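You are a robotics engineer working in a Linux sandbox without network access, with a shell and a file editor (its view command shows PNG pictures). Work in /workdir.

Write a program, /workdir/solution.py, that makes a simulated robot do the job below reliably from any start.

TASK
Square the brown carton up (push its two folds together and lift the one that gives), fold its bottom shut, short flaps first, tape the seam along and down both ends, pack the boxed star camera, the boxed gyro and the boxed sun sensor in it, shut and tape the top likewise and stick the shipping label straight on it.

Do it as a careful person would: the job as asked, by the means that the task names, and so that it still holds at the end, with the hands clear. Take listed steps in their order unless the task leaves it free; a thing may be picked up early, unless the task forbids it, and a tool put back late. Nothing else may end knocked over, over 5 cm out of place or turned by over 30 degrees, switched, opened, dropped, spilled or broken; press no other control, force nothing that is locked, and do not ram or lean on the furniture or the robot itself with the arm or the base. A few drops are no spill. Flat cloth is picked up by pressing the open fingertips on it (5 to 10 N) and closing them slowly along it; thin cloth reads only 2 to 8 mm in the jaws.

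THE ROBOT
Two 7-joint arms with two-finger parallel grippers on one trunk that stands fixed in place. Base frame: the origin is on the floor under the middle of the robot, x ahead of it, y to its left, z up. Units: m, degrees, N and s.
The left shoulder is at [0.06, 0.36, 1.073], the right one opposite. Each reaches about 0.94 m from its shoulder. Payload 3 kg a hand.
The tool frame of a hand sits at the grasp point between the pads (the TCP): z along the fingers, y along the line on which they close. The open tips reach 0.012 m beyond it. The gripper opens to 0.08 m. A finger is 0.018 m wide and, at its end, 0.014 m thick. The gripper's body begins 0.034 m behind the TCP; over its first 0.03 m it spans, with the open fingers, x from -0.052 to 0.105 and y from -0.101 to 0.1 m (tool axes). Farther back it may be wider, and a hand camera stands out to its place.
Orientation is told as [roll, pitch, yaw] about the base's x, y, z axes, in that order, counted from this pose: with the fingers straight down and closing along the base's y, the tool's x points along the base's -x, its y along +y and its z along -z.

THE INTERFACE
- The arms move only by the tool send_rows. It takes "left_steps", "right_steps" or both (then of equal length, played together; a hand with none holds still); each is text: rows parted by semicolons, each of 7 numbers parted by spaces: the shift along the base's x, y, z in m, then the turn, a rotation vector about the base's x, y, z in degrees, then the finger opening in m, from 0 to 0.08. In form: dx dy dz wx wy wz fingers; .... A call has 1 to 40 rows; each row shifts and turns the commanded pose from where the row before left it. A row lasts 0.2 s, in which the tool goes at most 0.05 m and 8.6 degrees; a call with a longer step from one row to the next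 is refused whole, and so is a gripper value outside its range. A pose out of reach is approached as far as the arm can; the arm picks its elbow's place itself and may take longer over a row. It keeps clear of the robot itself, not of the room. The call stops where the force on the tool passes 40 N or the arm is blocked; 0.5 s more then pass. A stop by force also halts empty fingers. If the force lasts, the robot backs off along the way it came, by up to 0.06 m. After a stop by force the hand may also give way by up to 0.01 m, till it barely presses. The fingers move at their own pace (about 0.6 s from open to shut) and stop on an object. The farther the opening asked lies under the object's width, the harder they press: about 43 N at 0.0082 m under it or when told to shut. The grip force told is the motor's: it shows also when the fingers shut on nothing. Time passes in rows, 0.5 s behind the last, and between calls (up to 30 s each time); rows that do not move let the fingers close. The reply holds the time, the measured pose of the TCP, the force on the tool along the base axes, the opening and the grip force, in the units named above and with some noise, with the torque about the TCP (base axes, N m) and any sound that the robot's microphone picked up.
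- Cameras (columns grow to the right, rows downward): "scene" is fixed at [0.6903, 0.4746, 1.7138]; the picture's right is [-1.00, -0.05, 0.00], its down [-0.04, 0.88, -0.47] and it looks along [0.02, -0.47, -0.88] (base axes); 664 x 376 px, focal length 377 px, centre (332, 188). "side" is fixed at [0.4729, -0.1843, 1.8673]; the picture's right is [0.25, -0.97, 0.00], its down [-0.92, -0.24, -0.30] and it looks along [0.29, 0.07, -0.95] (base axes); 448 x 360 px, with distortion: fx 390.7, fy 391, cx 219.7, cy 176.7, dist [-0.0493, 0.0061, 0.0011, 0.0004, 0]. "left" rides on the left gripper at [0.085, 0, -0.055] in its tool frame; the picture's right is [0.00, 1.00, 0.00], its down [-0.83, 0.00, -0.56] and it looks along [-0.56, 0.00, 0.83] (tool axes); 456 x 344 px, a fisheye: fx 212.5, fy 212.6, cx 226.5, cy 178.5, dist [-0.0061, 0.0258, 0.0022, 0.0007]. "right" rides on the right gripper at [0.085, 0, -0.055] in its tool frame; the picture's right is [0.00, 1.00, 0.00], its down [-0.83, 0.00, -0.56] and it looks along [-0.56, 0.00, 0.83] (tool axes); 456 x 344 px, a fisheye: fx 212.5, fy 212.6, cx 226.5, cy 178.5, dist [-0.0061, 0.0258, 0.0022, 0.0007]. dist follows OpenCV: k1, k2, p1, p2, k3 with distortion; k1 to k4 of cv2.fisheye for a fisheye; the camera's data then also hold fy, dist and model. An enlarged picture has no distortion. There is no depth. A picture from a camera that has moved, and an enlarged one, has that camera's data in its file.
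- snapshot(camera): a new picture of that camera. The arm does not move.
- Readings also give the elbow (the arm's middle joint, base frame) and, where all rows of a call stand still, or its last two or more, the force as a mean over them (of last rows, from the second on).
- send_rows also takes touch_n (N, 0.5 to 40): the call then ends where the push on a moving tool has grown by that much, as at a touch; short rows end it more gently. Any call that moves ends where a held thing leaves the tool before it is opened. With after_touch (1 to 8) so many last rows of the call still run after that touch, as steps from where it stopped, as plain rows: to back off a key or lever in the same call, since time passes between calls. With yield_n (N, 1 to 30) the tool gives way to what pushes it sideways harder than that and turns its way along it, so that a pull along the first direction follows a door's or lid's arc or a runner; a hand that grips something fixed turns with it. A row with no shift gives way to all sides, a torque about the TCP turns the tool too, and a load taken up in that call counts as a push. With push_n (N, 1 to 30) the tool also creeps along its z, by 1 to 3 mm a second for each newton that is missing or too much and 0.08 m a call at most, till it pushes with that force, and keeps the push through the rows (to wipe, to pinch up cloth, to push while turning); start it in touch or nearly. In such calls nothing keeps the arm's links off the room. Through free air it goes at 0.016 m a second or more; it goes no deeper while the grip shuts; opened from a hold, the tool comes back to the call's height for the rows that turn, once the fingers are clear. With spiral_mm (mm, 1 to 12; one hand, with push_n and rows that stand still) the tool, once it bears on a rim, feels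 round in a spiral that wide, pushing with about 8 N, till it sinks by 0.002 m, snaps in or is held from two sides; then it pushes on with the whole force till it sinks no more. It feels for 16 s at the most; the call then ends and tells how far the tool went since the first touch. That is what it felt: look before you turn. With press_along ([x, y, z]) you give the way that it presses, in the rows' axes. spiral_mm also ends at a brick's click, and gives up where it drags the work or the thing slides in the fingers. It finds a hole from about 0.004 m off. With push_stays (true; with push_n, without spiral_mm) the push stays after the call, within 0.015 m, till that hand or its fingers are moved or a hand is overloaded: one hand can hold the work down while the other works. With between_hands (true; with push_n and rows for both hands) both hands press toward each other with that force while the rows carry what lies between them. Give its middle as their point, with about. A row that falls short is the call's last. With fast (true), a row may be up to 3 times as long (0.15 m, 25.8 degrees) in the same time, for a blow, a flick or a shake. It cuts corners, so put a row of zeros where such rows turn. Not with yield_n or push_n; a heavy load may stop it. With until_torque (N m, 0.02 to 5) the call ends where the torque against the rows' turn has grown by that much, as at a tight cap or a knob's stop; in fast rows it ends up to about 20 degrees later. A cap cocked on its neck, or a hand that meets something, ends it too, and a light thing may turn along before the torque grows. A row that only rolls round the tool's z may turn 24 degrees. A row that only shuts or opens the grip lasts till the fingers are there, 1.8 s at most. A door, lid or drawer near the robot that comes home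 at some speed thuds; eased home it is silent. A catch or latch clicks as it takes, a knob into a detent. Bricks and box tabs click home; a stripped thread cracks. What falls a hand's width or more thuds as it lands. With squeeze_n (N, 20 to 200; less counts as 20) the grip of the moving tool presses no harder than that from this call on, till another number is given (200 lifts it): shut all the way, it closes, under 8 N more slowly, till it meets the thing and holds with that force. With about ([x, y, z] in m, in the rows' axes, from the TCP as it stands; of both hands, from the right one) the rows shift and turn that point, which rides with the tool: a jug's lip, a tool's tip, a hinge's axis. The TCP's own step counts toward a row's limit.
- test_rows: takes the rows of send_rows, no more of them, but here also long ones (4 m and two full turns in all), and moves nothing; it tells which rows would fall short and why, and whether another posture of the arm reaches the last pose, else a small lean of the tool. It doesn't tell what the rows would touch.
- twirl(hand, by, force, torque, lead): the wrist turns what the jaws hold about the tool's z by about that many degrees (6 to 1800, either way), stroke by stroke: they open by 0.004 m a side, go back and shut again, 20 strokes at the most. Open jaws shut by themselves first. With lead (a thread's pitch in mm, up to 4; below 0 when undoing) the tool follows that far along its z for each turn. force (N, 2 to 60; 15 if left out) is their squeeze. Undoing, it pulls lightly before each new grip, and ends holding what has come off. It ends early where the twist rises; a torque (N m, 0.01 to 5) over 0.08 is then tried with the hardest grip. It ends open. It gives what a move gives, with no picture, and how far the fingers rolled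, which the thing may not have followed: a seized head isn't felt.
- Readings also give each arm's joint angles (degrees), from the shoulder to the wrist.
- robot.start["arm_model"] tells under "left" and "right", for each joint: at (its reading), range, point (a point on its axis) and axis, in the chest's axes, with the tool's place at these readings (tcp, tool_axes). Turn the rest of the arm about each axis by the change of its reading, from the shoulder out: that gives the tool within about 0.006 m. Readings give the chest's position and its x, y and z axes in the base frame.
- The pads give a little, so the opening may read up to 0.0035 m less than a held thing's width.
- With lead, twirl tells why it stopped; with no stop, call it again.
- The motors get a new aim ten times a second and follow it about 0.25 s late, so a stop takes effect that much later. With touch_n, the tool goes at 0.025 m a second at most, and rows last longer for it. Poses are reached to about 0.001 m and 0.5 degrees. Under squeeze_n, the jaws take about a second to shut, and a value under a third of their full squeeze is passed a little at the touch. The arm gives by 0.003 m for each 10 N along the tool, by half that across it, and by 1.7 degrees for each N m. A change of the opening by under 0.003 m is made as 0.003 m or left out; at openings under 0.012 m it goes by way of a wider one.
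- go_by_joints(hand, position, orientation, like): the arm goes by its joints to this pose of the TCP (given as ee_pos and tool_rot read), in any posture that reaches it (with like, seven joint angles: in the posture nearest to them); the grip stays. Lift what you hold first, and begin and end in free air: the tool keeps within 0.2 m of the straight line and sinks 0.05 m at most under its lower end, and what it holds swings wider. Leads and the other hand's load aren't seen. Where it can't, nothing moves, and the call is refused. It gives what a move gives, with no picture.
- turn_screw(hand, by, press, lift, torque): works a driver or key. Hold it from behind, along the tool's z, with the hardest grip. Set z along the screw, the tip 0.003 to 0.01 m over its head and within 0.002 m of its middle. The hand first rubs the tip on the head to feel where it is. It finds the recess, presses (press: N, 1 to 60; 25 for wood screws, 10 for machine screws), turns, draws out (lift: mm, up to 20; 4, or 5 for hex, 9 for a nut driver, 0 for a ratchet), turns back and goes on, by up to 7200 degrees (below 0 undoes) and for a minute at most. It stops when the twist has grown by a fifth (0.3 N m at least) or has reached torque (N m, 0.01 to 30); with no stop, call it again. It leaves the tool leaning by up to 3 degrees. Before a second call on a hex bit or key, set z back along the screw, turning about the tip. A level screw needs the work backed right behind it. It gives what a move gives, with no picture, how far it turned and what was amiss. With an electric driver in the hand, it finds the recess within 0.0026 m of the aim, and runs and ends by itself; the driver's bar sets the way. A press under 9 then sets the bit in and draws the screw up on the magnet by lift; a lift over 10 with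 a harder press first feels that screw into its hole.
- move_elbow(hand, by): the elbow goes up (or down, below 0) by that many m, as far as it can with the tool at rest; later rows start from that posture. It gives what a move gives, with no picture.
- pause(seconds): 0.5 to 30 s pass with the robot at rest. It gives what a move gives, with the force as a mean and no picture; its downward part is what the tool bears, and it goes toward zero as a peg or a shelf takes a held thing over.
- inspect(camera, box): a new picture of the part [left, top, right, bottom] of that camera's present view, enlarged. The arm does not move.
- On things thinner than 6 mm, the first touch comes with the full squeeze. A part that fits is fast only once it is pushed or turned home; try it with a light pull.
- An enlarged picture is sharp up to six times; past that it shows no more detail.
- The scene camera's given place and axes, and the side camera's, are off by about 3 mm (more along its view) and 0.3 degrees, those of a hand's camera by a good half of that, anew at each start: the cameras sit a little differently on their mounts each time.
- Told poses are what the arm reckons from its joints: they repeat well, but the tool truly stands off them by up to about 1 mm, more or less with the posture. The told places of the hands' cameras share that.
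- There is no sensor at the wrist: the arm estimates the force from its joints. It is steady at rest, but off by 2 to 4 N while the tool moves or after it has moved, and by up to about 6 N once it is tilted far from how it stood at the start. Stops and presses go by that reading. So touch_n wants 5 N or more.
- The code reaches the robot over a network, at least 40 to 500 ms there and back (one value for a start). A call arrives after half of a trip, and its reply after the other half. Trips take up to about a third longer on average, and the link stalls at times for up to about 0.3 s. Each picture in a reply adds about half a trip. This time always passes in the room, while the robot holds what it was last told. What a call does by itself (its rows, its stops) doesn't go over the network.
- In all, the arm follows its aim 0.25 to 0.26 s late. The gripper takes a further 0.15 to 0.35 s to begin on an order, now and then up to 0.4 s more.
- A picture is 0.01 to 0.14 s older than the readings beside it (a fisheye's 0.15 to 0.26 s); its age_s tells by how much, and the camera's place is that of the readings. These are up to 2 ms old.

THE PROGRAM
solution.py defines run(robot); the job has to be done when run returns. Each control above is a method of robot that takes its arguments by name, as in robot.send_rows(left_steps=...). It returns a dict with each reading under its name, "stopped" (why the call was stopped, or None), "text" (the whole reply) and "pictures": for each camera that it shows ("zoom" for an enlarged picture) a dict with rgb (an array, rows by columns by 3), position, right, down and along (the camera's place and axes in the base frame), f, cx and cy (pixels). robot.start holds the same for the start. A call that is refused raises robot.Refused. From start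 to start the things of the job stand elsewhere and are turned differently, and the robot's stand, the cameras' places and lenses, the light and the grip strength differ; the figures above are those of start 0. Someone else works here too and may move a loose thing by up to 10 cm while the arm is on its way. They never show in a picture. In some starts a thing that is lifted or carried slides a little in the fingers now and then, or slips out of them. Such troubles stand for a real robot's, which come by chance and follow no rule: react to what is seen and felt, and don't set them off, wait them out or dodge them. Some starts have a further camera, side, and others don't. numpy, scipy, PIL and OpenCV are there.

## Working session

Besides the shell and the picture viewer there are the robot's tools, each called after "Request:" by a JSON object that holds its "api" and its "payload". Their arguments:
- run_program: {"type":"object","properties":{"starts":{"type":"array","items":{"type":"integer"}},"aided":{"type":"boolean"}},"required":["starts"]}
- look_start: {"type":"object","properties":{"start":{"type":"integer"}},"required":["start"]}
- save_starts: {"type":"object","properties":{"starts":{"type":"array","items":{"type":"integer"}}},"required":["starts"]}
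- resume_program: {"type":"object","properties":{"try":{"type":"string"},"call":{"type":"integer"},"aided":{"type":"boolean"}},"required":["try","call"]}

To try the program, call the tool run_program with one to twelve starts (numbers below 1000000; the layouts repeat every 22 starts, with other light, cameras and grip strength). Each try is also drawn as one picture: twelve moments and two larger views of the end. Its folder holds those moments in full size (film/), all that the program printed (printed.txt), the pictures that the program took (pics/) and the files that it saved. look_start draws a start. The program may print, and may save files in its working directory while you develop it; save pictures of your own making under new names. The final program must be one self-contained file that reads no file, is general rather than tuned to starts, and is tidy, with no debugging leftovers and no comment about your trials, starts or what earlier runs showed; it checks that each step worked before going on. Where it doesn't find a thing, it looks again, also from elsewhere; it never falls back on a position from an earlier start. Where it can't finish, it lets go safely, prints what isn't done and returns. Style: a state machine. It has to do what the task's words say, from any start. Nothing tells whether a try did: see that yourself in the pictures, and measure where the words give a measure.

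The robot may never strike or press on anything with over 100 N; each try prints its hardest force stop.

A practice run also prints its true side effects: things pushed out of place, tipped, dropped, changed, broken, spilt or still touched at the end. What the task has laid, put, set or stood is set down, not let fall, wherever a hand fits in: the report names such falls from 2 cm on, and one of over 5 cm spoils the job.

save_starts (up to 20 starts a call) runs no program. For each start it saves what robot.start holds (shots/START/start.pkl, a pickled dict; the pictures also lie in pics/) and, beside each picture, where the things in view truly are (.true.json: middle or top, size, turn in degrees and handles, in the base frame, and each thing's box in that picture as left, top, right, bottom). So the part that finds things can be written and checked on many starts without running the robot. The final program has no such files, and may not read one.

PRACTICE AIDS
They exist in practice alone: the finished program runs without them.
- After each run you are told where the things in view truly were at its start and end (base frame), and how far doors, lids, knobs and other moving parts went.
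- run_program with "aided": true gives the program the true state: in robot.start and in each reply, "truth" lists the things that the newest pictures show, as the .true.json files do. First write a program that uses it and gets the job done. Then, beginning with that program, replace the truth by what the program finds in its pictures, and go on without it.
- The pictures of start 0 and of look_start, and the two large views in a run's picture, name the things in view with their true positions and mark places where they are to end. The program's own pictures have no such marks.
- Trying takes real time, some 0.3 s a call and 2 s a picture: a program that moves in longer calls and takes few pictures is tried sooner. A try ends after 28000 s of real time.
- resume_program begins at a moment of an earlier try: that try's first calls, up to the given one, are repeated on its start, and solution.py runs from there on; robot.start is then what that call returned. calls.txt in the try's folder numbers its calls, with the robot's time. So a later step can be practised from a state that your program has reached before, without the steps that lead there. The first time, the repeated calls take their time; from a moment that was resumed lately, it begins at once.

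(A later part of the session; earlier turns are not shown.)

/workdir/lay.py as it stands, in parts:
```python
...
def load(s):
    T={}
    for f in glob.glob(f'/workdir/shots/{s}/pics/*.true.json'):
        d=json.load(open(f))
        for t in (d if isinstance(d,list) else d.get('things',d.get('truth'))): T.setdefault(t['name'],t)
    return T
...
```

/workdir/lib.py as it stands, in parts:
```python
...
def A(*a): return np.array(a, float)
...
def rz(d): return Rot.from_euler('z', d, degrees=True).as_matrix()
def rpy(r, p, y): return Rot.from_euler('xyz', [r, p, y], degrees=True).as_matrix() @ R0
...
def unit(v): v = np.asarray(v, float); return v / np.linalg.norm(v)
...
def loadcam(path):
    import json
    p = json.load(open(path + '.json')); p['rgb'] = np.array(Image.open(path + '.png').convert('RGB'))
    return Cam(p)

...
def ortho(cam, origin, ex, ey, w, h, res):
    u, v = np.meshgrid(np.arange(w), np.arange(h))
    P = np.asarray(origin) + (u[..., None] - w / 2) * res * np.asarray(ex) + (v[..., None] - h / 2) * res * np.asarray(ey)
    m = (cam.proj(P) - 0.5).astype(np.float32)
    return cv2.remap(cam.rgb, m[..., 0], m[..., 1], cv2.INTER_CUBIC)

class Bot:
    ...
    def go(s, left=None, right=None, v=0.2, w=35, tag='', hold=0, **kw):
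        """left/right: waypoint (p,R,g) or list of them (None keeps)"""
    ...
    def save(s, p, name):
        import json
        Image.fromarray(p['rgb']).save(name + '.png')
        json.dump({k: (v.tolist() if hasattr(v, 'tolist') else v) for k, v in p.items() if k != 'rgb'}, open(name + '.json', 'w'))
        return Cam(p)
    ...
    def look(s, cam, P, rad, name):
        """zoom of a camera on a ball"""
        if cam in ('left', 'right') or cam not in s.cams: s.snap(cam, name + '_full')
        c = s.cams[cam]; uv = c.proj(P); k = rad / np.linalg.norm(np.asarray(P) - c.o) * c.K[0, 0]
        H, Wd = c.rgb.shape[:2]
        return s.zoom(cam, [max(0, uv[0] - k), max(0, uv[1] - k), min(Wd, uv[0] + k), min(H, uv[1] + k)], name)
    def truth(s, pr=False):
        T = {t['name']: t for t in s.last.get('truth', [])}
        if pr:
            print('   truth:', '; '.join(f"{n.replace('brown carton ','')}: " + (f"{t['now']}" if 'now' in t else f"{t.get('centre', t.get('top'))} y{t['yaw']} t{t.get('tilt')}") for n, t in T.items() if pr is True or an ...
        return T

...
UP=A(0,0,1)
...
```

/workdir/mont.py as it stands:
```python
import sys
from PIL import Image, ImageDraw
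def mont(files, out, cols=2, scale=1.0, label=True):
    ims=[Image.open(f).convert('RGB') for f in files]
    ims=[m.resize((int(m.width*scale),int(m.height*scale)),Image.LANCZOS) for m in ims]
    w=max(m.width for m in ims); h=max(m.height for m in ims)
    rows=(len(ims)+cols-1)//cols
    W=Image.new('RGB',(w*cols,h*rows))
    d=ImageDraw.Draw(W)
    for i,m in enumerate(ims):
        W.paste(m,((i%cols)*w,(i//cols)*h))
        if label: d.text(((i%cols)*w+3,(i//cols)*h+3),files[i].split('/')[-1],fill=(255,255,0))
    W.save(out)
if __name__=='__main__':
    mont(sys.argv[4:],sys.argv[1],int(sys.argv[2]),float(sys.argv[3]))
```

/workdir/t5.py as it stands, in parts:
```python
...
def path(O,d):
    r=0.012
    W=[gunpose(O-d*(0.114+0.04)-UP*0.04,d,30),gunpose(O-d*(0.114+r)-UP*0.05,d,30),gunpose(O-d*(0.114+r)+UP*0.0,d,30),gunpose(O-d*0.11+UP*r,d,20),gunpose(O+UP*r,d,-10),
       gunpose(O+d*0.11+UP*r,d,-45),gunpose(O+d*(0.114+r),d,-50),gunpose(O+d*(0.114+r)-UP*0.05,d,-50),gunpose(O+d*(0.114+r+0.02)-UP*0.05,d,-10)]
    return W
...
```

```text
truly, at the start (base frame, m): brown carton middle [0.697, 0.068, 0.742], turned -74.0 degrees; boxed star camera middle [0.727, -0.418, 0.761], turned -125.0 degrees; brown carton inside top [0.654, 0.056, 0.818], turned -74.0 degrees; boxed gyro middle [0.66, 0.368, 0.76], turned -123.0 degrees; boxed sun sensor middle [0.829, 0.245, 0.756], turned -161.0 degrees; shipping label middle [0.862, 0.44, 0.815], turned -75.0 degrees; brown carton back bottom flap middle [0.653, -0.101, 0.751], turned to 0.0 degrees (shut 90.0, open 0.0); brown carton back wall middle [0.738, -0.076, 0.751], turned to 178.0 degrees (shut 90.0, open 0.0); brown carton front bottom flap middle [0.612, 0.043, 0.742], turned to 0.0 degrees (shut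 90.0, open 0.0); brown carton left bottom flap middle [0.606, 0.078, 0.748], turned to 0.0 degrees (shut 90.0, open 0.0); red tape gun middle [0.807, -0.225, 0.769], turned 2.0 degrees; brown carton back top flap middle [0.824, -0.052, 0.751], turned to 0.0 degrees (shut 90.0, open 0.0); brown carton left wall middle [0.687, 0.102, 0.748], turned to 2.0 degrees (shut 90.0, open 0.0); brown carton front top flap middle [0.783, 0.092, 0.742], turned to 0.0 degrees (shut 90.0, open 0.0); brown carton left top flap middle [0.769, 0.125, 0.748], turned to 0.0 degrees (shut 90.0, open 0.0)
truly, at the end (base frame, m): brown carton middle [0.697, 0.068, 0.742], turned -74.0 degrees; boxed star camera middle [0.727, -0.418, 0.761], turned -125.0 degrees; brown carton inside top [0.654, 0.056, 0.818], turned -74.0 degrees; boxed gyro middle [0.66, 0.368, 0.76], turned -123.0 degrees; boxed sun sensor middle [0.829, 0.245, 0.756], turned -161.0 degrees; shipping label middle [0.862, 0.44, 0.815], turned -75.0 degrees; red tape gun middle [0.807, -0.225, 0.769], turned 2.0 degrees; brown carton back bottom flap middle [0.653, -0.101, 0.751], turned to 0.0 degrees (shut 90.0, open 0.0); brown carton back wall middle [0.738, -0.076, 0.751], turned to 178.0 degrees (shut 90.0, open 0.0); brown carton left wall middle [0.687, 0.102, 0.748], turned to 2.0 degrees (shut 90.0, open 0.0); brown carton left top flap middle [0.769, 0.125, 0.748], turned to 0.0 degrees (shut 90.0, open 0.0); brown carton left bottom flap middle [0.606, 0.078, 0.748], turned to 0.0 degrees (shut 90.0, open 0.0); brown carton front top flap middle [0.783, 0.092, 0.742], turned to 0.0 degrees (shut 90.0, open 0.0); brown carton back top flap middle [0.824, -0.052, 0.751], turned to 0.0 degrees (shut 90.0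, open 0.0); brown carton front bottom flap middle [0.612, 0.043, 0.742], turned to 0.0 degrees (shut 90.0, open 0.0); label feeder middle [0.887, 0.447, 0.777], turned -75.0 degrees
truly, parts that move: brown carton back bottom flap turns from 90 (shut) to 0 (open) degrees: 0 at the start, 0 to 0 on the way, 0 at the end; brown carton back wall turns from 90 (shut) to 0 (open) degrees: 178 at the start, 178 to 178 on the way, 178 at the end; brown carton front bottom flap turns from 90 (shut) to 0 (open) degrees: 0 at the start, 0 to 0 on the way, 0 at the end; brown carton left bottom flap turns from 90 (shut) to 0 (open) degrees: 0 at the start, 0 to 0 on the way, 0 at the end; brown carton back top flap turns from 90 (shut) to 0 (open) degrees: 0 at the start, 0 to 0 on the way, 0 at the end; brown carton left wall turns from 90 (shut) to 0 (open) degrees: 2 at the start, 2 to 2 on the way, 2 at the end; brown carton front top flap turns from 90 (shut) to 0 (open) degrees: 0 at the start, 0 to 0 on the way, 0 at the end; brown carton left top flap turns from 90 (shut) to 0 (open) degrees: 0 at the start, 0 to 0 on the way, 0 at the end

start 4: the program ran to its end; ended at 4 s after 4 calls; force stops 0; side effects: none; picture: runs/042_start4/film.png
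truly, at the start (base frame, m): brown carton middle [0.689, 0.081, 0.742], turned -82.0 degrees; boxed star camera middle [0.615, -0.478, 0.761], turned 3.0 degrees; brown carton inside top [0.645, 0.075, 0.818], turned -82.0 degrees; boxed gyro middle [0.706, 0.288, 0.76], turned 153.0 degrees; boxed sun sensor middle [0.817, 0.308, 0.756], turned -20.0 degrees; shipping label middle [0.689, 0.419, 0.815], turned -85.0 degrees; brown carton back bottom flap middle [0.623, -0.08, 0.751], turned to 0.0 degrees (shut 90.0, open 0.0); brown carton back wall middle [0.711, -0.067, 0.751], turned to 178.0 degrees (shut 90.0, open 0.0); red tape gun middle [0.71, -0.309, 0.769], turned 8.0 degrees; brown carton front bottom flap middle [0.601, 0.068, 0.742], turned to 0.0 degrees (shut 90.0, open 0.0); brown carton back top flap middle [0.799, -0.054, 0.751], turned to 0.0 degrees (shut 90.0, open 0.0); brown carton left bottom flap middle [0.6, 0.103, 0.748], turned to 0.0 degrees (shut 90.0, open 0.0); brown carton left wall middle [0.684, 0.116, 0.748], turned to 2.0 degrees (shut 90.0, open 0.0); label feeder middle [0.715, 0.422, 0.777], turned -85.0 degrees; brown carton front top flap middle [0.777, 0.094, 0.742], turned to 0.0 degrees (shut 90.0, open 0.0); brown carton left top flap middle [0.768, 0.128, 0.748], turned to 0.0 degrees (shut 90.0, open 0.0)
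truly, at the end (base frame, m): brown carton middle [0.689, 0.081, 0.742], turned -82.0 degrees; boxed star camera middle [0.615, -0.478, 0.761], turned 3.0 degrees; brown carton inside top [0.645, 0.075, 0.818], turned -82.0 degrees; boxed gyro middle [0.706, 0.288, 0.76], turned 153.0 degrees; boxed sun sensor middle [0.817, 0.308, 0.756], turned -20.0 degrees; shipping label middle [0.689, 0.419, 0.815], turned -85.0 degrees; red tape gun middle [0.71, -0.309, 0.769], turned 8.0 degrees; label feeder middle [0.715, 0.422, 0.777], turned -85.0 degrees; brown carton back bottom flap middle [0.623, -0.08, 0.751], turned to 0.0 degrees (shut 90.0, open 0.0); brown carton back wall middle [0.711, -0.067, 0.751], turned to 178.0 degrees (shut 90.0, open 0.0); brown carton left wall middle [0.684, 0.116, 0.748], turned to 2.0 degrees (shut 90.0, open 0.0); brown carton left top flap middle [0.768, 0.128, 0.748], turned to 0.0 degrees (shut 90.0, open 0.0); brown carton left bottom flap middle [0.6, 0.103, 0.748], turned to 0.0 degrees (shut 90.0, open 0.0); brown carton back top flap middle [0.799, -0.054, 0.751], turned to 0.0 degrees (shut 90.0, open 0.0); brown carton front top flap middle [0.777, 0.094, 0.742], turned to 0.0 degrees (shut 90.0, open 0.0); brown carton front bottom flap middle [0.601, 0.068, 0.742], turned to 0.0 degrees (shut 90.0, open 0.0)
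truly, parts that move: brown carton back bottom flap turns from 90 (shut) to 0 (open) degrees: 0 at the start, 0 to 0 on the way, 0 at the end; brown carton back wall turns from 90 (shut) to 0 (open) degrees: 178 at the start, 178 to 178 on the way, 178 at the end; brown carton front bottom flap turns from 90 (shut) to 0 (open) degrees: 0 at the start, 0 to 0 on the way, 0 at the end; brown carton back top flap turns from 90 (shut) to 0 (open) degrees: 0 at the start, 0 to 0 on the way, 0 at the end; brown carton left bottom flap turns from 90 (shut) to 0 (open) degrees: 0 at the start, 0 to 0 on the way, 0 at the end; brown carton left wall turns from 90 (shut) to 0 (open) degrees: 2 at the start, 2 to 2 on the way, 2 at the end; brown carton front top flap turns from 90 (shut) to 0 (open) degrees: 0 at the start, 0 to 0 on the way, 0 at the end; brown carton left top flap turns from 90 (shut) to 0 (open) degrees: 0 at the start, 0 to 0 on the way, 0 at the end

start 5: the program ran to its end; ended at 3 s after 4 calls; force stops 0; side effects: none; picture: runs/042_start5/film.png
truly, at the start (base frame, m): brown carton middle [0.719, -0.014, 0.742], turned -106.0 degrees; boxed star camera middle [0.713, -0.509, 0.761], turned -102.0 degrees; brown carton inside top [0.676, -0.002, 0.818], turned -106.0 degrees; boxed gyro middle [0.67, 0.225, 0.76], turned 157.0 degrees; boxed sun sensor middle [0.782, 0.215, 0.756], turned -156.0 degrees; shipping label middle [0.711, 0.378, 0.815], turned -78.0 degrees; brown carton back wall middle [0.678, -0.158, 0.751], turned to 178.0 degrees (shut 90.0, open 0.0); brown carton back bottom flap middle [0.592, -0.134, 0.751], turned to 0.0 degrees (shut 90.0, open 0.0); brown carton right bottom flap middle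 [0.586, -0.169, 0.744], turned to -0.0 degrees (shut 90.0, open 0.0); brown carton back top flap middle [0.763, -0.183, 0.751], turned to 0.0 degrees (shut 90.0, open 0.0); red tape gun middle [0.719, -0.36, 0.769], turned 6.0 degrees; brown carton front bottom flap middle [0.633, 0.01, 0.742], turned to 0.0 degrees (shut 90.0, open 0.0); label feeder middle [0.736, 0.383, 0.777], turned -78.0 degrees; brown carton left wall middle [0.729, 0.02, 0.748], turned to 2.0 degrees (shut 90.0, open 0.0); brown carton left bottom flap middle [0.647, 0.043, 0.748], turned to 0.0 degrees (shut 90.0, open 0.0); brown carton front top flap middle [0.804, -0.039, 0.742], turned to 0.0 degrees (shut 90.0, open 0.0)
truly, at the end (base frame, m): brown carton middle [0.719, -0.014, 0.742], turned -106.0 degrees; boxed star camera middle [0.713, -0.509, 0.761], turned -102.0 degrees; brown carton inside top [0.676, -0.002, 0.818], turned -106.0 degrees; boxed gyro middle [0.67, 0.225, 0.76], turned 157.0 degrees; boxed sun sensor middle [0.782, 0.215, 0.756], turned -156.0 degrees; shipping label middle [0.711, 0.378, 0.815], turned -78.0 degrees; label feeder middle [0.736, 0.383, 0.777], turned -78.0 degrees; brown carton back wall middle [0.678, -0.158, 0.751], turned to 178.0 degrees (shut 90.0, open 0.0); brown carton back top flap middle [0.763, -0.183, 0.751], turned to 0.0 degrees (shut 90.0, open 0.0); red tape gun middle [0.719, -0.36, 0.769], turned 6.0 degrees; brown carton back bottom flap middle [0.592, -0.134, 0.751], turned to 0.0 degrees (shut 90.0, open 0.0); brown carton left bottom flap middle [0.647, 0.043, 0.748], turned to 0.0 degrees (shut 90.0, open 0.0); brown carton front top flap middle [0.804, -0.039, 0.742], turned to 0.0 degrees (shut 90.0, open 0.0);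 brown carton front bottom flap middle [0.633, 0.01, 0.742], turned to 0.0 degrees (shut 90.0, open 0.0); brown carton left wall middle [0.729, 0.02, 0.748], turned to 2.0 degrees (shut 90.0, open 0.0); brown carton left top flap middle [0.81, -0.004, 0.748], turned to 0.0 degrees (shut 90.0, open 0.0)
truly, parts that move: brown carton back wall turns from 90 (shut) to 0 (open) degrees: 178 at the start, 178 to 178 on the way, 178 at the end; brown carton back bottom flap turns from 90 (shut) to 0 (open) degrees: 0 at the start, 0 to 0 on the way, 0 at the end; brown carton right bottom flap turns from 90 (shut) to 0 (open) degrees: -0 at the start, -0 to -0 on the way, -0 at the end; brown carton back top flap turns from 90 (shut) to 0 (open) degrees: 0 at the start, 0 to 0 on the way, 0 at the end; brown carton front bottom flap turns from 90 (shut) to 0 (open) degrees: 0 at the start, 0 to 0 on the way, 0 at the end; brown carton left wall turns from 90 (shut) to 0 (open) degrees: 2 at the start, 2 to 2 on the way, 2 at the end; brown carton left bottom flap turns from 90 (shut) to 0 (open) degrees: 0 at the start, 0 to 0 on the way, 0 at the end; brown carton front top flap turns from 90 (shut) to 0 (open) degrees: 0 at the start, 0 to 0 on the way, 0 at the end

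start 6: the program ran to its end; ended at 2 s after 4 calls; force stops 0; side effects: none; picture: runs/042_start6/film.png
truly, at the start (base frame, m): brown carton middle [0.737, 0.115, 0.742], turned -90.0 degrees; boxed star camera middle [0.68, -0.398, 0.761], turned 142.0 degrees; brown carton inside top [0.692, 0.115, 0.818], turned -90.0 degrees; boxed gyro middle [0.656, 0.356, 0.76], turned -163.0 degrees; boxed sun sensor middle [0.916, 0.161, 0.756], turned 80.0 degrees; shipping label middle [0.792, 0.43, 0.815], turned -90.0 degrees; label feeder middle [0.818, 0.43, 0.777], turned -90.0 degrees; brown carton right bottom flap middle [0.652, -0.07, 0.744], turned to -0.0 degrees (shut 90.0, open 0.0); brown carton left bottom flap middle [0.652, 0.15, 0.748], turned to 0.0 degrees (shut 90.0, open 0.0); brown carton back bottom flap middle [0.648, -0.035, 0.751], turned to 0.0 degrees (shut 90.0, open 0.0); red tape gun middle [0.751, -0.248, 0.769], turned 5.0 degrees; brown carton right wall middle [0.737, -0.07, 0.744], turned to 2.0 degrees (shut 90.0, open 0.0); brown carton back wall middle [0.737, -0.035, 0.751], turned to 178.0 degrees (shut 90.0, open 0.0); brown carton left wall middle [0.737, 0.15, 0.748], turned to 2.0 degrees (shut 90.0, open 0.0); brown carton front bottom flap middle [0.648, 0.115, 0.742], turned to 0.0 degrees (shut 90.0, open 0.0); brown carton back top flap middle [0.826, -0.035, 0.751], turned to 0.0 degrees (shut 90.0, open 0.0)
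truly, at the end (base frame, m): boxed star camera middle [0.68, -0.398, 0.761], turned 142.0 degrees; brown carton inside top [0.692, 0.115, 0.818], turned -90.0 degrees; boxed gyro middle [0.656, 0.356, 0.76], turned -163.0 degrees; boxed sun sensor middle [0.916, 0.161, 0.756], turned 80.0 degrees; shipping label middle [0.792, 0.43, 0.815], turned -90.0 degrees; red tape gun middle [0.751, -0.248, 0.769], turned 5.0 degrees; brown carton left bottom flap middle [0.652, 0.15, 0.748], turned to 0.0 degrees (shut 90.0, open 0.0); brown carton left wall middle [0.737, 0.15, 0.748], turned to 2.0 degrees (shut 90.0, open 0.0); brown carton right bottom flap middle [0.652, -0.07, 0.744], turned to -0.0 degrees (shut 90.0, open 0.0); brown carton front bottom flap middle [0.648, 0.115, 0.742], turned to 0.0 degrees (shut 90.0, open 0.0); label feeder middle [0.818, 0.43, 0.777], turned -90.0 degrees; brown carton right wall middle [0.737, -0.07, 0.744], turned to 2.0 degrees (shut 90.0, open 0.0); brown carton back bottom flap middle [0.648, -0.035, 0.751], turned to 0.0 degrees (shut 90.0, open 0.0); brown carton back wall middle [0.737, -0.035, 0.751], turned to 178.0 degrees (shut 90.0, open 0.0); brown carton left top flap middle [0.822, 0.15, 0.748], turned to 0.0 degrees (shut 90.0, open 0.0); brown carton front top flap middle [0.826, 0.115, 0.742], turned to 0.0 degrees (shut 90.0, open 0.0)
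truly, parts that move: brown carton right bottom flap turns from 90 (shut) to 0 (open) degrees: -0 at the start, -0 to -0 on the way, -0 at the end; brown carton left bottom flap turns from 90 (shut) to 0 (open) degrees: 0 at the start, 0 to 0 on the way, 0 at the end; brown carton back bottom flap turns from 90 (shut) to 0 (open) degrees: 0 at the start, 0 to 0 on the way, 0 at the end; brown carton right wall turns from 90 (shut) to 0 (open) degrees: 2 at the start, 2 to 2 on the way, 2 at the end; brown carton back wall turns from 90 (shut) to 0 (open) degrees: 178 at the start, 178 to 178 on the way, 178 at the end; brown carton left wall turns from 90 (shut) to 0 (open) degrees: 2 at the start, 2 to 2 on the way, 2 at the end; brown carton front bottom flap turns from 90 (shut) to 0 (open) degrees: 0 at the start, 0 to 0 on the way, 0 at the end; brown carton back top flap turns from 90 (shut) to 0 (open) degrees: 0 at the start, 0 to 0 on the way, 0 at the end

start 7: the program ran to its end; ended at 5 s after 4 calls; force stops 0; side effects: none; picture: runs/042_start7/film.png
truly, at the start (base frame, m): boxed star camera middle [0.712, -0.475, 0.761], turned -122.0 degrees; brown carton inside top [0.67, 0.09, 0.818], turned -110.0 degrees; boxed gyro middle [0.719, 0.429, 0.76], turned -85.0 degrees; boxed sun sensor middle [0.717, 0.262, 0.756], turned 105.0 degrees; shipping label middle [0.846, 0.463, 0.815], turned -110.0 degrees; brown carton right bottom flap middle [0.569, -0.07, 0.744], turned to -0.0 degrees (shut 90.0, open 0.0); brown carton back bottom flap middle [0.577, -0.036, 0.751], turned to 0.0 degrees (shut 90.0, open 0.0); brown carton back wall middle [0.661, -0.066, 0.751], turned to 178.0 degrees (shut 90.0, open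 0.0); brown carton back top flap middle [0.744, -0.096, 0.751], turned to 0.0 degrees (shut 90.0, open 0.0); brown carton front bottom flap middle [0.629, 0.105, 0.742], turned to 0.0 degrees (shut 90.0, open 0.0); red tape gun middle [0.8, -0.242, 0.769], turned 27.0 degrees; brown carton left bottom flap middle [0.644, 0.137, 0.748], turned to 0.0 degrees (shut 90.0, open 0.0); brown carton left wall middle [0.724, 0.108, 0.748], turned to 2.0 degrees (shut 90.0, open 0.0); brown carton front top flap middle [0.796, 0.045, 0.742], turned to 0.0 degrees (shut 90.0, open 0.0); brown carton left top flap middle [0.804, 0.079, 0.748], turned to 0.0 degrees (shut 90.0, open 0.0)
truly, at the end (base frame, m): boxed star camera middle [0.712, -0.475, 0.761], turned -122.0 degrees; brown carton inside top [0.67, 0.09, 0.818], turned -110.0 degrees; boxed gyro middle [0.719, 0.429, 0.76], turned -85.0 degrees; boxed sun sensor middle [0.717, 0.262, 0.756], turned 105.0 degrees; shipping label middle [0.846, 0.463, 0.815], turned -110.0 degrees; red tape gun middle [0.8, -0.242, 0.769], turned 27.0 degrees; brown carton left bottom flap middle [0.644, 0.137, 0.748], turned to 0.0 degrees (shut 90.0, open 0.0); brown carton back top flap middle [0.744, -0.096, 0.751], turned to 0.0 degrees (shut 90.0, open 0.0); brown carton back wall middle [0.661, -0.066, 0.751], turned to 178.0 degrees (shut 90.0, open 0.0); brown carton left wall middle [0.724, 0.108, 0.748], turned to 2.0 degrees (shut 90.0, open 0.0); brown carton front bottom flap middle [0.629, 0.105, 0.742], turned to 0.0 degrees (shut 90.0, open 0.0); brown carton back bottom flap middle [0.577, -0.036, 0.751], turned to 0.0 degrees (shut 90.0, open 0.0); brown carton left top flap middle [0.804, 0.079, 0.748], turned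 to 0.0 degrees (shut 90.0, open 0.0); label feeder middle [0.87, 0.454, 0.777], turned -110.0 degrees; brown carton front top flap middle [0.796, 0.045, 0.742], turned to 0.0 degrees (shut 90.0, open 0.0)
truly, parts that move: brown carton right bottom flap turns from 90 (shut) to 0 (open) degrees: -0 at the start, -0 to -0 on the way, -0 at the end; brown carton back bottom flap turns from 90 (shut) to 0 (open) degrees: 0 at the start, 0 to 0 on the way, 0 at the end; brown carton back wall turns from 90 (shut) to 0 (open) degrees: 178 at the start, 178 to 178 on the way, 178 at the end; brown carton back top flap turns from 90 (shut) to 0 (open) degrees: 0 at the start, 0 to 0 on the way, 0 at the end; brown carton front bottom flap turns from 90 (shut) to 0 (open) degrees: 0 at the start, 0 to 0 on the way, 0 at the end; brown carton left bottom flap turns from 90 (shut) to 0 (open) degrees: 0 at the start, 0 to 0 on the way, 0 at the end; brown carton left wall turns from 90 (shut) to 0 (open) degrees: 2 at the start, 2 to 2 on the way, 2 at the end; brown carton front top flap turns from 90 (shut) to 0 (open) degrees: 0 at the start, 0 to 0 on the way, 0 at the end

start 8: the program ran to its end; ended at 3 s after 4 calls; force stops 0; side effects: none; picture: runs/042_start8/film.png
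truly, at the start (base frame, m): boxed star camera middle [0.809, -0.468, 0.761], turned 83.0 degrees; brown carton inside top [0.656, 0.094, 0.818], turned -96.0 degrees; boxed gyro middle [0.648, 0.376, 0.76], turned 156.0 degrees; boxed sun sensor middle [0.815, 0.308, 0.756], turned 49.0 degrees; shipping label middle [0.85, 0.455, 0.815], turned -112.0 degrees; brown carton back bottom flap middle [0.597, -0.05, 0.751], turned to 0.0 degrees (shut 90.0, open 0.0); brown carton right bottom flap middle [0.597, -0.086, 0.744], turned to -0.0 degrees (shut 90.0, open 0.0); brown carton right wall middle [0.682, -0.095, 0.744], turned to 2.0 degrees (shut 90.0, open 0.0); brown carton back wall middle [0.685, -0.059, 0.751], turned to 178.0 degrees (shut 90.0, open 0.0); brown carton left bottom flap middle [0.62, 0.133, 0.748], turned to 0.0 degrees (shut 90.0, open 0.0); brown carton front bottom flap middle [0.612, 0.099, 0.742], turned to 0.0 degrees (shut 90.0, open 0.0); brown carton left wall middle [0.704, 0.125, 0.748], turned to 2.0 degrees (shut 90.0, open 0.0); brown carton back top flap middle [0.774, -0.069, 0.751], turned to 0.0 degrees (shut 90.0, open 0.0); red tape gun middle [0.742, -0.25, 0.769], turned 16.0 degrees; brown carton left top flap middle [0.789, 0.116, 0.748], turned to 0.0 degrees (shut 90.0, open 0.0); label feeder middle [0.874, 0.446, 0.777], turned -112.0 degrees
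truly, at the end (base frame, m): boxed star camera middle [0.809, -0.468, 0.761], turned 83.0 degrees; brown carton inside top [0.656, 0.094, 0.818], turned -96.0 degrees; boxed gyro middle [0.648, 0.376, 0.76], turned 156.0 degrees; boxed sun sensor middle [0.815, 0.308, 0.756], turned 49.0 degrees; shipping label middle [0.85, 0.455, 0.815], turned -112.0 degrees; red tape gun middle [0.742, -0.25, 0.769], turned 16.0 degrees; brown carton right wall middle [0.682, -0.095, 0.744], turned to 2.0 degrees (shut 90.0, open 0.0); brown carton left bottom flap middle [0.62, 0.133, 0.748], turned to 0.0 degrees (shut 90.0, open 0.0); brown carton left wall middle [0.704, 0.125, 0.748], turned to 2.0 degrees (shut 90.0, open 0.0); brown carton back wall middle [0.685, -0.059, 0.751], turned to 178.0 degrees (shut 90.0, open 0.0); brown carton right bottom flap middle [0.597, -0.086, 0.744], turned to -0.0 degrees (shut 90.0, open 0.0); brown carton back top flap middle [0.774, -0.069, 0.751], turned to 0.0 degrees (shut 90.0, open 0.0); brown carton back bottom flap middle [0.597, -0.05, 0.751], turned to 0.0 degrees (shut 90.0, open 0.0); brown carton front bottom flap middle [0.612, 0.099, 0.742], turned to 0.0 degrees (shut 90.0, open 0.0); brown carton left top flap middle [0.789, 0.116, 0.748], turned to 0.0 degrees (shut 90.0, open 0.0); label feeder middle [0.874, 0.446, 0.777], turned -112.0 degrees
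truly, parts that move: brown carton back bottom flap turns from 90 (shut) to 0 (open) degrees: 0 at the start, 0 to 0 on the way, 0 at the end; brown carton right bottom flap turns from 90 (shut) to 0 (open) degrees: -0 at the start, -0 to -0 on the way, -0 at the end; brown carton right wall turns from 90 (shut) to 0 (open) degrees: 2 at the start, 2 to 2 on the way, 2 at the end; brown carton back wall turns from 90 (shut) to 0 (open) degrees: 178 at the start, 178 to 178 on the way, 178 at the end; brown carton left bottom flap turns from 90 (shut) to 0 (open) degrees: 0 at the start, 0 to 0 on the way, 0 at the end; brown carton front bottom flap turns from 90 (shut) to 0 (open) degrees: 0 at the start, 0 to 0 on the way, 0 at the end; brown carton left wall turns from 90 (shut) to 0 (open) degrees: 2 at the start, 2 to 2 on the way, 2 at the end; brown carton back top flap turns from 90 (shut) to 0 (open) degrees: 0 at the start, 0 to 0 on the way, 0 at the end

start 9: the program ran to its end; ended at 4 s after 4 calls; force stops 0; side effects: none; picture: runs/042_start9/film.png
truly, at the start (base frame, m): brown carton middle [0.721, 0.109, 0.742], turned -91.0 degrees; boxed star camera middle [0.763, -0.388, 0.761], turned 18.0 degrees; brown carton inside top [0.676, 0.11, 0.818], turned -91.0 degrees; boxed gyro middle [0.68, 0.309, 0.76], turned 67.0 degrees; boxed sun sensor middle [0.891, 0.26, 0.756], turned -160.0 degrees; shipping label middle [0.816, 0.442, 0.815], turned -85.0 degrees; brown carton back bottom flap middle [0.628, -0.038, 0.751], turned to 0.0 degrees (shut 90.0, open 0.0); red tape gun middle [0.701, -0.213, 0.769], turned 0.0 degrees; brown carton back wall middle [0.717, -0.04, 0.751], turned to 178.0 degrees (shut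 90.0, open 0.0); brown carton left bottom flap middle [0.637, 0.147, 0.748], turned to 0.0 degrees (shut 90.0, open 0.0); brown carton left wall middle [0.722, 0.144, 0.748], turned to 2.0 degrees (shut 90.0, open 0.0); brown carton front bottom flap middle [0.632, 0.112, 0.742], turned to 0.0 degrees (shut 90.0, open 0.0); brown carton back top flap middle [0.806, -0.043, 0.751], turned to 0.0 degrees (shut 90.0, open 0.0); label feeder middle [0.842, 0.444, 0.777], turned -85.0 degrees; brown carton left top flap middle [0.807, 0.142, 0.748], turned to 0.0 degrees (shut 90.0, open 0.0); brown carton front top flap middle [0.81, 0.107, 0.742], turned to 0.0 degrees (shut 90.0, open 0.0)
truly, at the end (base frame, m): boxed star camera middle [0.763, -0.388, 0.761], turned 18.0 degrees; brown carton inside top [0.676, 0.11, 0.818], turned -91.0 degrees; boxed gyro middle [0.68, 0.309, 0.76], turned 67.0 degrees; boxed sun sensor middle [0.891, 0.26, 0.756], turned -160.0 degrees; shipping label middle [0.816, 0.442, 0.815], turned -85.0 degrees; red tape gun middle [0.701, -0.213, 0.769], turned 0.0 degrees; brown carton left bottom flap middle [0.637, 0.147, 0.748], turned to 0.0 degrees (shut 90.0, open 0.0); brown carton left wall middle [0.722, 0.144, 0.748], turned to 2.0 degrees (shut 90.0, open 0.0); brown carton front bottom flap middle [0.632, 0.112, 0.742], turned to 0.0 degrees (shut 90.0, open 0.0); brown carton back wall middle [0.717, -0.04, 0.751], turned to 178.0 degrees (shut 90.0, open 0.0); brown carton back bottom flap middle [0.628, -0.038, 0.751], turned to 0.0 degrees (shut 90.0, open 0.0); brown carton left top flap middle [0.807, 0.142, 0.748], turned to 0.0 degrees (shut 90.0, open 0.0); label feeder middle [0.842, 0.444, 0.777], turned -85.0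 degrees; brown carton back top flap middle [0.806, -0.043, 0.751], turned to 0.0 degrees (shut 90.0, open 0.0); brown carton front top flap middle [0.81, 0.107, 0.742], turned to 0.0 degrees (shut 90.0, open 0.0)
truly, parts that move: brown carton back bottom flap turns from 90 (shut) to 0 (open) degrees: 0 at the start, 0 to 0 on the way, 0 at the end; brown carton back wall turns from 90 (shut) to 0 (open) degrees: 178 at the start, 178 to 178 on the way, 178 at the end; brown carton left bottom flap turns from 90 (shut) to 0 (open) degrees: 0 at the start, 0 to 0 on the way, 0 at the end; brown carton left wall turns from 90 (shut) to 0 (open) degrees: 2 at the start, 2 to 2 on the way, 2 at the end; brown carton front bottom flap turns from 90 (shut) to 0 (open) degrees: 0 at the start, 0 to 0 on the way, 0 at the end; brown carton back top flap turns from 90 (shut) to 0 (open) degrees: 0 at the start, 0 to 0 on the way, 0 at the end; brown carton left top flap turns from 90 (shut) to 0 (open) degrees: 0 at the start, 0 to 0 on the way, 0 at the end; brown carton front top flap turns from 90 (shut) to 0 (open) degrees: 0 at the start, 0 to 0 on the way, 0 at the end

start 10: the program ran to its end; ended at 3 s after 4 calls; force stops 0; side effects: none; picture: runs/042_start10/film.png
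truly, at the start (base frame, m): boxed star camera middle [0.798, -0.413, 0.761], turned 58.0 degrees; brown carton inside top [0.692, 0.115, 0.818], turned -90.0 degrees; boxed gyro middle [0.618, 0.314, 0.76], turned 36.0 degrees; boxed sun sensor middle [0.726, 0.311, 0.756], turned -169.0 degrees; shipping label middle [0.92, 0.433, 0.815], turned -112.0 degrees; brown carton back bottom flap middle [0.648, -0.035, 0.751], turned to 0.0 degrees (shut 90.0, open 0.0); brown carton left bottom flap middle [0.652, 0.15, 0.748], turned to 0.0 degrees (shut 90.0, open 0.0); brown carton front bottom flap middle [0.648, 0.115, 0.742], turned to 0.0 degrees (shut 90.0, open 0.0); brown carton back wall middle [0.737, -0.035, 0.751], turned to 178.0 degrees (shut 90.0, open 0.0); brown carton left wall middle [0.737, 0.15, 0.748], turned to 2.0 degrees (shut 90.0, open 0.0); red tape gun middle [0.777, -0.212, 0.769], turned 5.0 degrees
truly, at the end (base frame, m): boxed star camera middle [0.798, -0.413, 0.761], turned 58.0 degrees; brown carton inside top [0.692, 0.115, 0.818], turned -90.0 degrees; boxed gyro middle [0.618, 0.314, 0.76], turned 36.0 degrees; boxed sun sensor middle [0.726, 0.311, 0.756], turned -169.0 degrees; shipping label middle [0.92, 0.433, 0.815], turned -112.0 degrees; red tape gun middle [0.777, -0.212, 0.769], turned 5.0 degrees; brown carton left bottom flap middle [0.652, 0.15, 0.748], turned to 0.0 degrees (shut 90.0, open 0.0); brown carton left wall middle [0.737, 0.15, 0.748], turned to 2.0 degrees (shut 90.0, open 0.0); brown carton front bottom flap middle [0.648, 0.115, 0.742], turned to 0.0 degrees (shut 90.0, open 0.0); brown carton back bottom flap middle [0.648, -0.035, 0.751], turned to 0.0 degrees (shut 90.0, open 0.0); brown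 carton back wall middle [0.737, -0.035, 0.751], turned to 178.0 degrees (shut 90.0, open 0.0); brown carton left top flap middle [0.822, 0.15, 0.748], turned to 0.0 degrees (shut 90.0, open 0.0); brown carton front top flap middle [0.826, 0.115, 0.742], turned to 0.0 degrees (shut 90.0, open 0.0); brown carton back top flap middle [0.826, -0.035, 0.751], turned to 0.0 degrees (shut 90.0, open 0.0)
truly, parts that move: brown carton back bottom flap turns from 90 (shut) to 0 (open) degrees: 0 at the start, 0 to 0 on the way, 0 at the end; brown carton left bottom flap turns from 90 (shut) to 0 (open) degrees: 0 at the start, 0 to 0 on the way, 0 at the end; brown carton front bottom flap turns from 90 (shut) to 0 (open) degrees: 0 at the start, 0 to 0 on the way, 0 at the end; brown carton back wall turns from 90 (shut) to 0 (open) degrees: 178 at the start, 178 to 178 on the way, 178 at the end; brown carton left wall turns from 90 (shut) to 0 (open) degrees: 2 at the start, 2 to 2 on the way, 2 at the end; brown carton left top flap turns from 90 (shut) to 0 (open) degrees: 0 at the start, 0 to 0 on the way, 0 at the end; brown carton front top flap turns from 90 (shut) to 0 (open) degrees: 0 at the start, 0 to 0 on the way, 0 at the end; brown carton back top flap turns from 90 (shut) to 0 (open) degrees: 0 at the start, 0 to 0 on the way, 0 at the end
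```

```bash
cd /workdir; for s in 0 1 2 3 4 5 6 7 8 9 10; do head -1 runs/042_start$s/log.txt | cut -c12-20 | tr '\n' ' '; tail -1 runs/042_start$s/log.txt; done; python mont.py v/a.png 4 1.05 runs/042_start{1,3,6,7}/sv_left.png runs/042_start{1,3,6,7}/sv_right.png; cat shots/1/pics/*.true.json | python -c "
import sys,re; t=sys.stdin.read(); i=t.find('leaflet'); print(t[i-20:i+400])"; grep -l leaflet shots/*/pics/*.true.json | wc -l
```

```text
18:26:58  8.464707851409912 Thu Dec 24 18:27:06 2026 2.0
18:27:34  6.758291482925415 Thu Dec 24 18:27:40 2026 2.0
18:26:17  9.691027641296387 Thu Dec 24 18:26:26 2026 2.2
18:26:18  14.076597213745117 Thu Dec 24 18:26:32 2026 3.8
18:27:00  10.097459554672241 Thu Dec 24 18:27:10 2026 1.9
18:26:59  7.836172103881836 Thu Dec 24 18:27:07 2026 2.0
18:27:35  5.29873514175415 Thu Dec 24 18:27:41 2026 1.7
18:26:19  13.46823000907898 Thu Dec 24 18:26:33 2026 3.6
18:27:36  5.69458270072937 Thu Dec 24 18:27:42 2026 2.0
18:26:17  11.842081069946289 Thu Dec 24 18:26:29 2026 1.9
18:26:59  7.8096795082092285 Thu Dec 24 18:27:07 2026 1.9
5, 255]}, {"name": "leaflet", "centre": [1.026, -0.022, 0.873], "size": [0.42, 0.193, 0.265], "yaw": -82.0, "tilt": 0, "foot_top_z": [0.74, 1.005], "box": [84, 247, 207, 326]}]}{"time_s": 0.0, "things": [{"name": "brown carton", "centre": [0.725, 0.125, 0.742], "size": [0.22, 0.101, 0.004], "yaw": -103.0, "tilt": 0, "foot_top_z": [0.74, 0.743]}, {"name": "boxed star camera", "centre": [0.732, -0.48, 0.761], "size": [
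4
```

View /workdir/v/a.png

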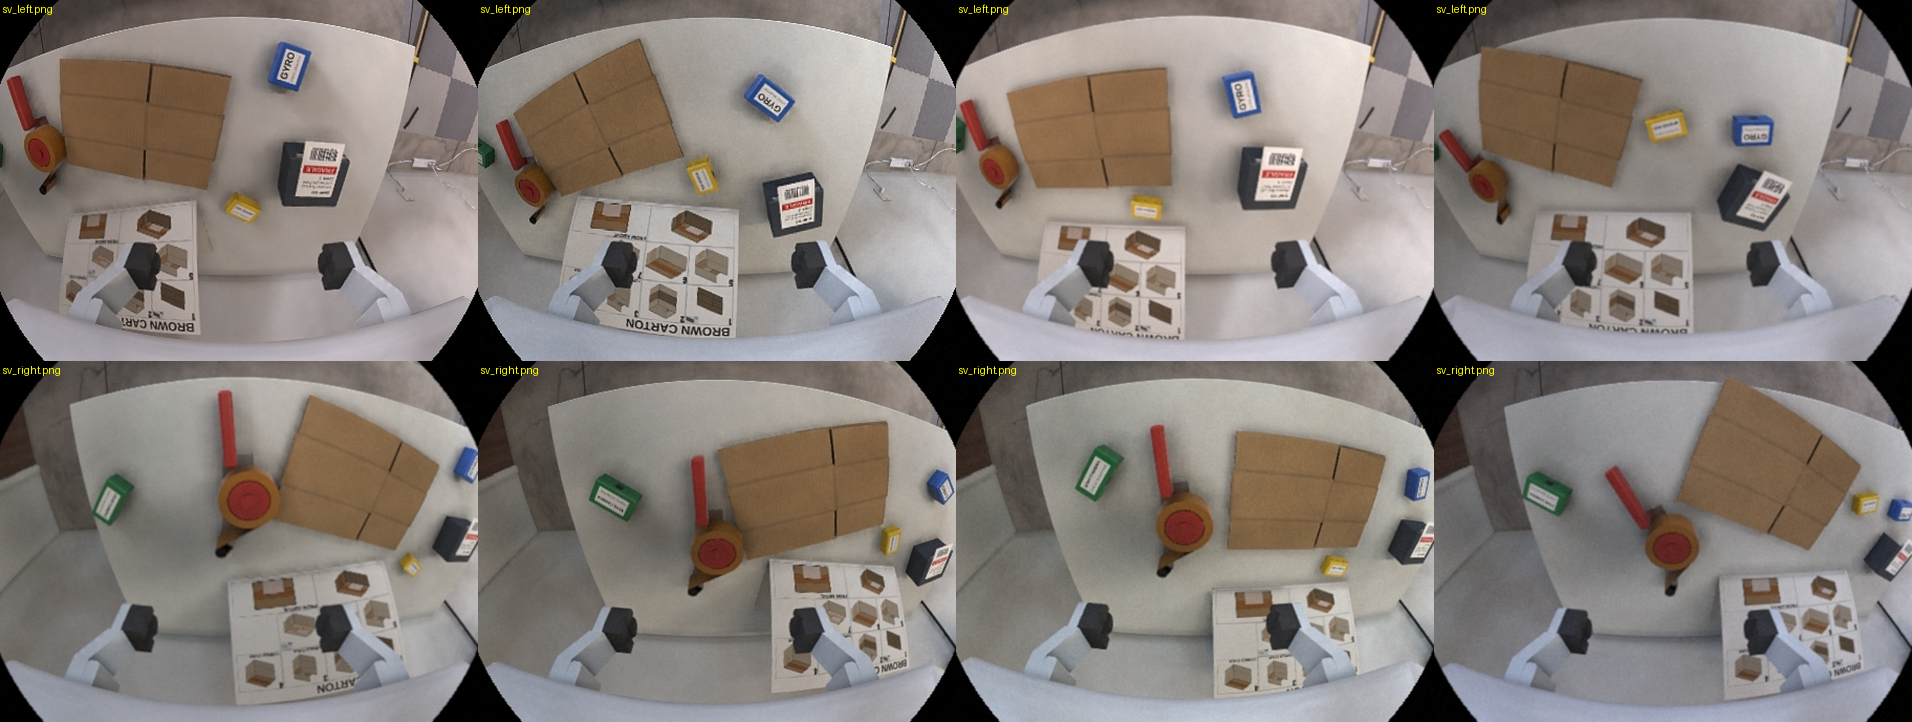

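```bash
cd /workdir; cat > t11.py <<'E'
from lib import *
def grid(im,res,step=0.02):
    im=np.ascontiguousarray(im); h,w=im.shape[:2]
    for k in range(-15,16):
        u=int(round(k*step/res+w/2)); v=int(round(k*step/res+h/2))
        cv2.line(im,(u,0),(u,h),(0,200,255),1); cv2.putText(im,str(int(k*step*1000)),(u+2,10),0,0.35,(0,0,255))
        cv2.line(im,(0,v),(w,v),(0,200,255),1); cv2.putText(im,str(int(-k*step*1000)),(2,v-2),0,0.35,(0,0,255))
    return im
out=[]
for s,z in ((1,0.798),(1,0.785)):
    T,L=pickle.load(open(f'runs/042_start{s}/sv.pkl','rb')); g=T['red tape gun']; M=rz(g['yaw']); c=loadcam(f'runs/042_start{s}/sv_right')
    print(g,c.o)
    out.append(grid(ortho(c,A(*g['centre'][:2],z),M[:,0],-M[:,1],900,450,0.0004),0.0004))
A1=np.vstack(out)
s=1; c=loadcam('shots/1/pics/000_scene'); c2=loadcam('runs/042_start1/sv_right')
M=rz(8); o=A(1.026,-0.022,0.873); upv=unit(M[:,0]*0.193+UP*0.265)
B=np.vstack([grid(ortho(cc,o,-M[:,1],-upv,900,450,0.00085),0.00085,0.04) for cc in (c2,loadcam('runs/042_start1/sv_left'))])
Image.fromarray(np.hstack([A1,B])).save('v/a.png')
E
python t11.py
```

```text
{'name': 'red tape gun', 'centre': [0.697, -0.212, 0.769], 'size': [0.307, 0.125, 0.058], 'yaw': 4.0, 'tilt': 0, 'foot_top_z': [0.74, 0.798], 'handles': [[0.605, -0.236, 0.769]]} [ 0.5859 -0.2207  1.1554]
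{'name': 'red tape gun', 'centre': [0.697, -0.212, 0.769], 'size': [0.307, 0.125, 0.058], 'yaw': 4.0, 'tilt': 0, 'foot_top_z': [0.74, 0.798], 'handles': [[0.605, -0.236, 0.769]]} [ 0.5859 -0.2207  1.1554]
```

View /workdir/v/a.png

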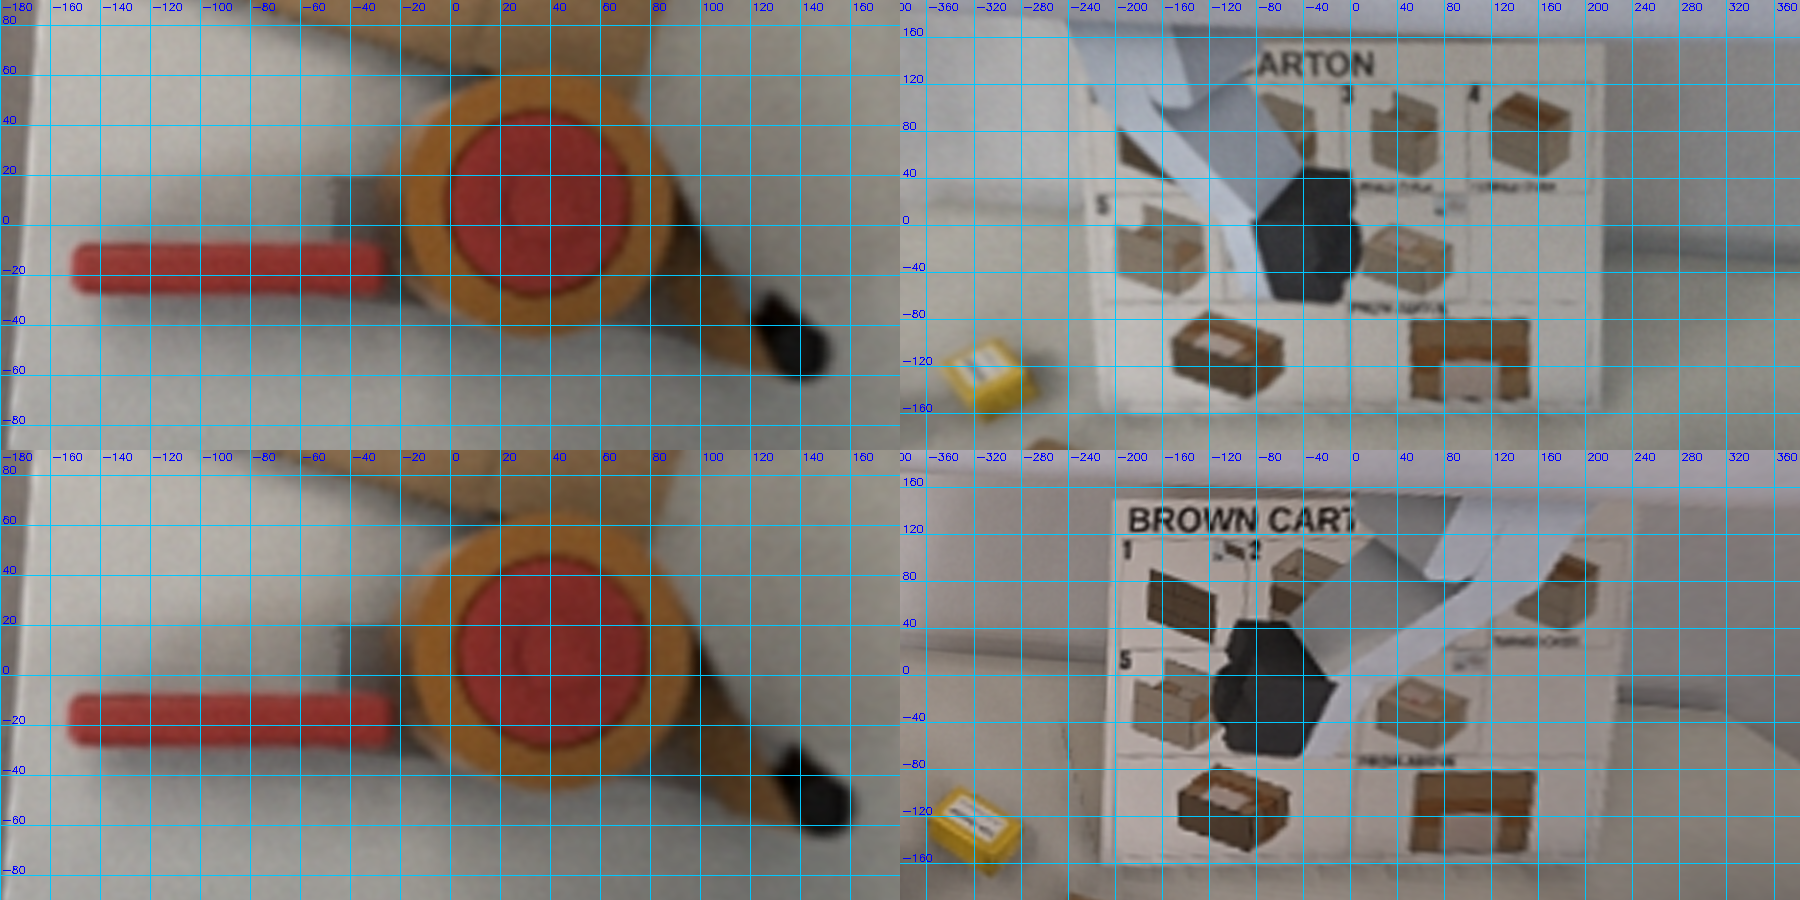

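```bash
cd /workdir; ls pics v | head -40; ls runs/003_start0 runs/004_start0; cat > solution.py <<'E'
import sys; sys.path.insert(0,'/workdir')
from dev import *
@quiet_run
def run(robot):
    b = Bot(robot)
    b.go(left=(A(0.6,0.4,1.1),rpy(0,0,0),0.08),right=(A(0.75,-0.05,1.0),rpy(0,0,0),0.08),hold=1)
    M=rz(8); o=A(1.026,-0.022,0.873); upv=unit(M[:,0]*0.193+UP*0.265)
    b.look('right',o-upv*0.115-M[:,1]*0.1,0.09,'a')
    b.look('right',o-upv*0.115+M[:,1]*0.1,0.08,'b')
    b.look('right',o-upv*0.02-M[:,1]*0.05,0.08,'c')
    b.truth(True)
E
```

```text
pics:

v:
a.png
b.png
m0.png
m1.png
m2.png
m3.png
runs/003_start0:
calls.txt
film
film.png
pics
printed.txt
solution.py

runs/004_start0:
calls.txt
carton.png
feed.png
film
film.png
gun.png
gun2.png
leaf_a.png
leaf_all.png
leaf_b.png
leaf_c.png
leaf_d.png
pics
printed.txt
solution.py
```

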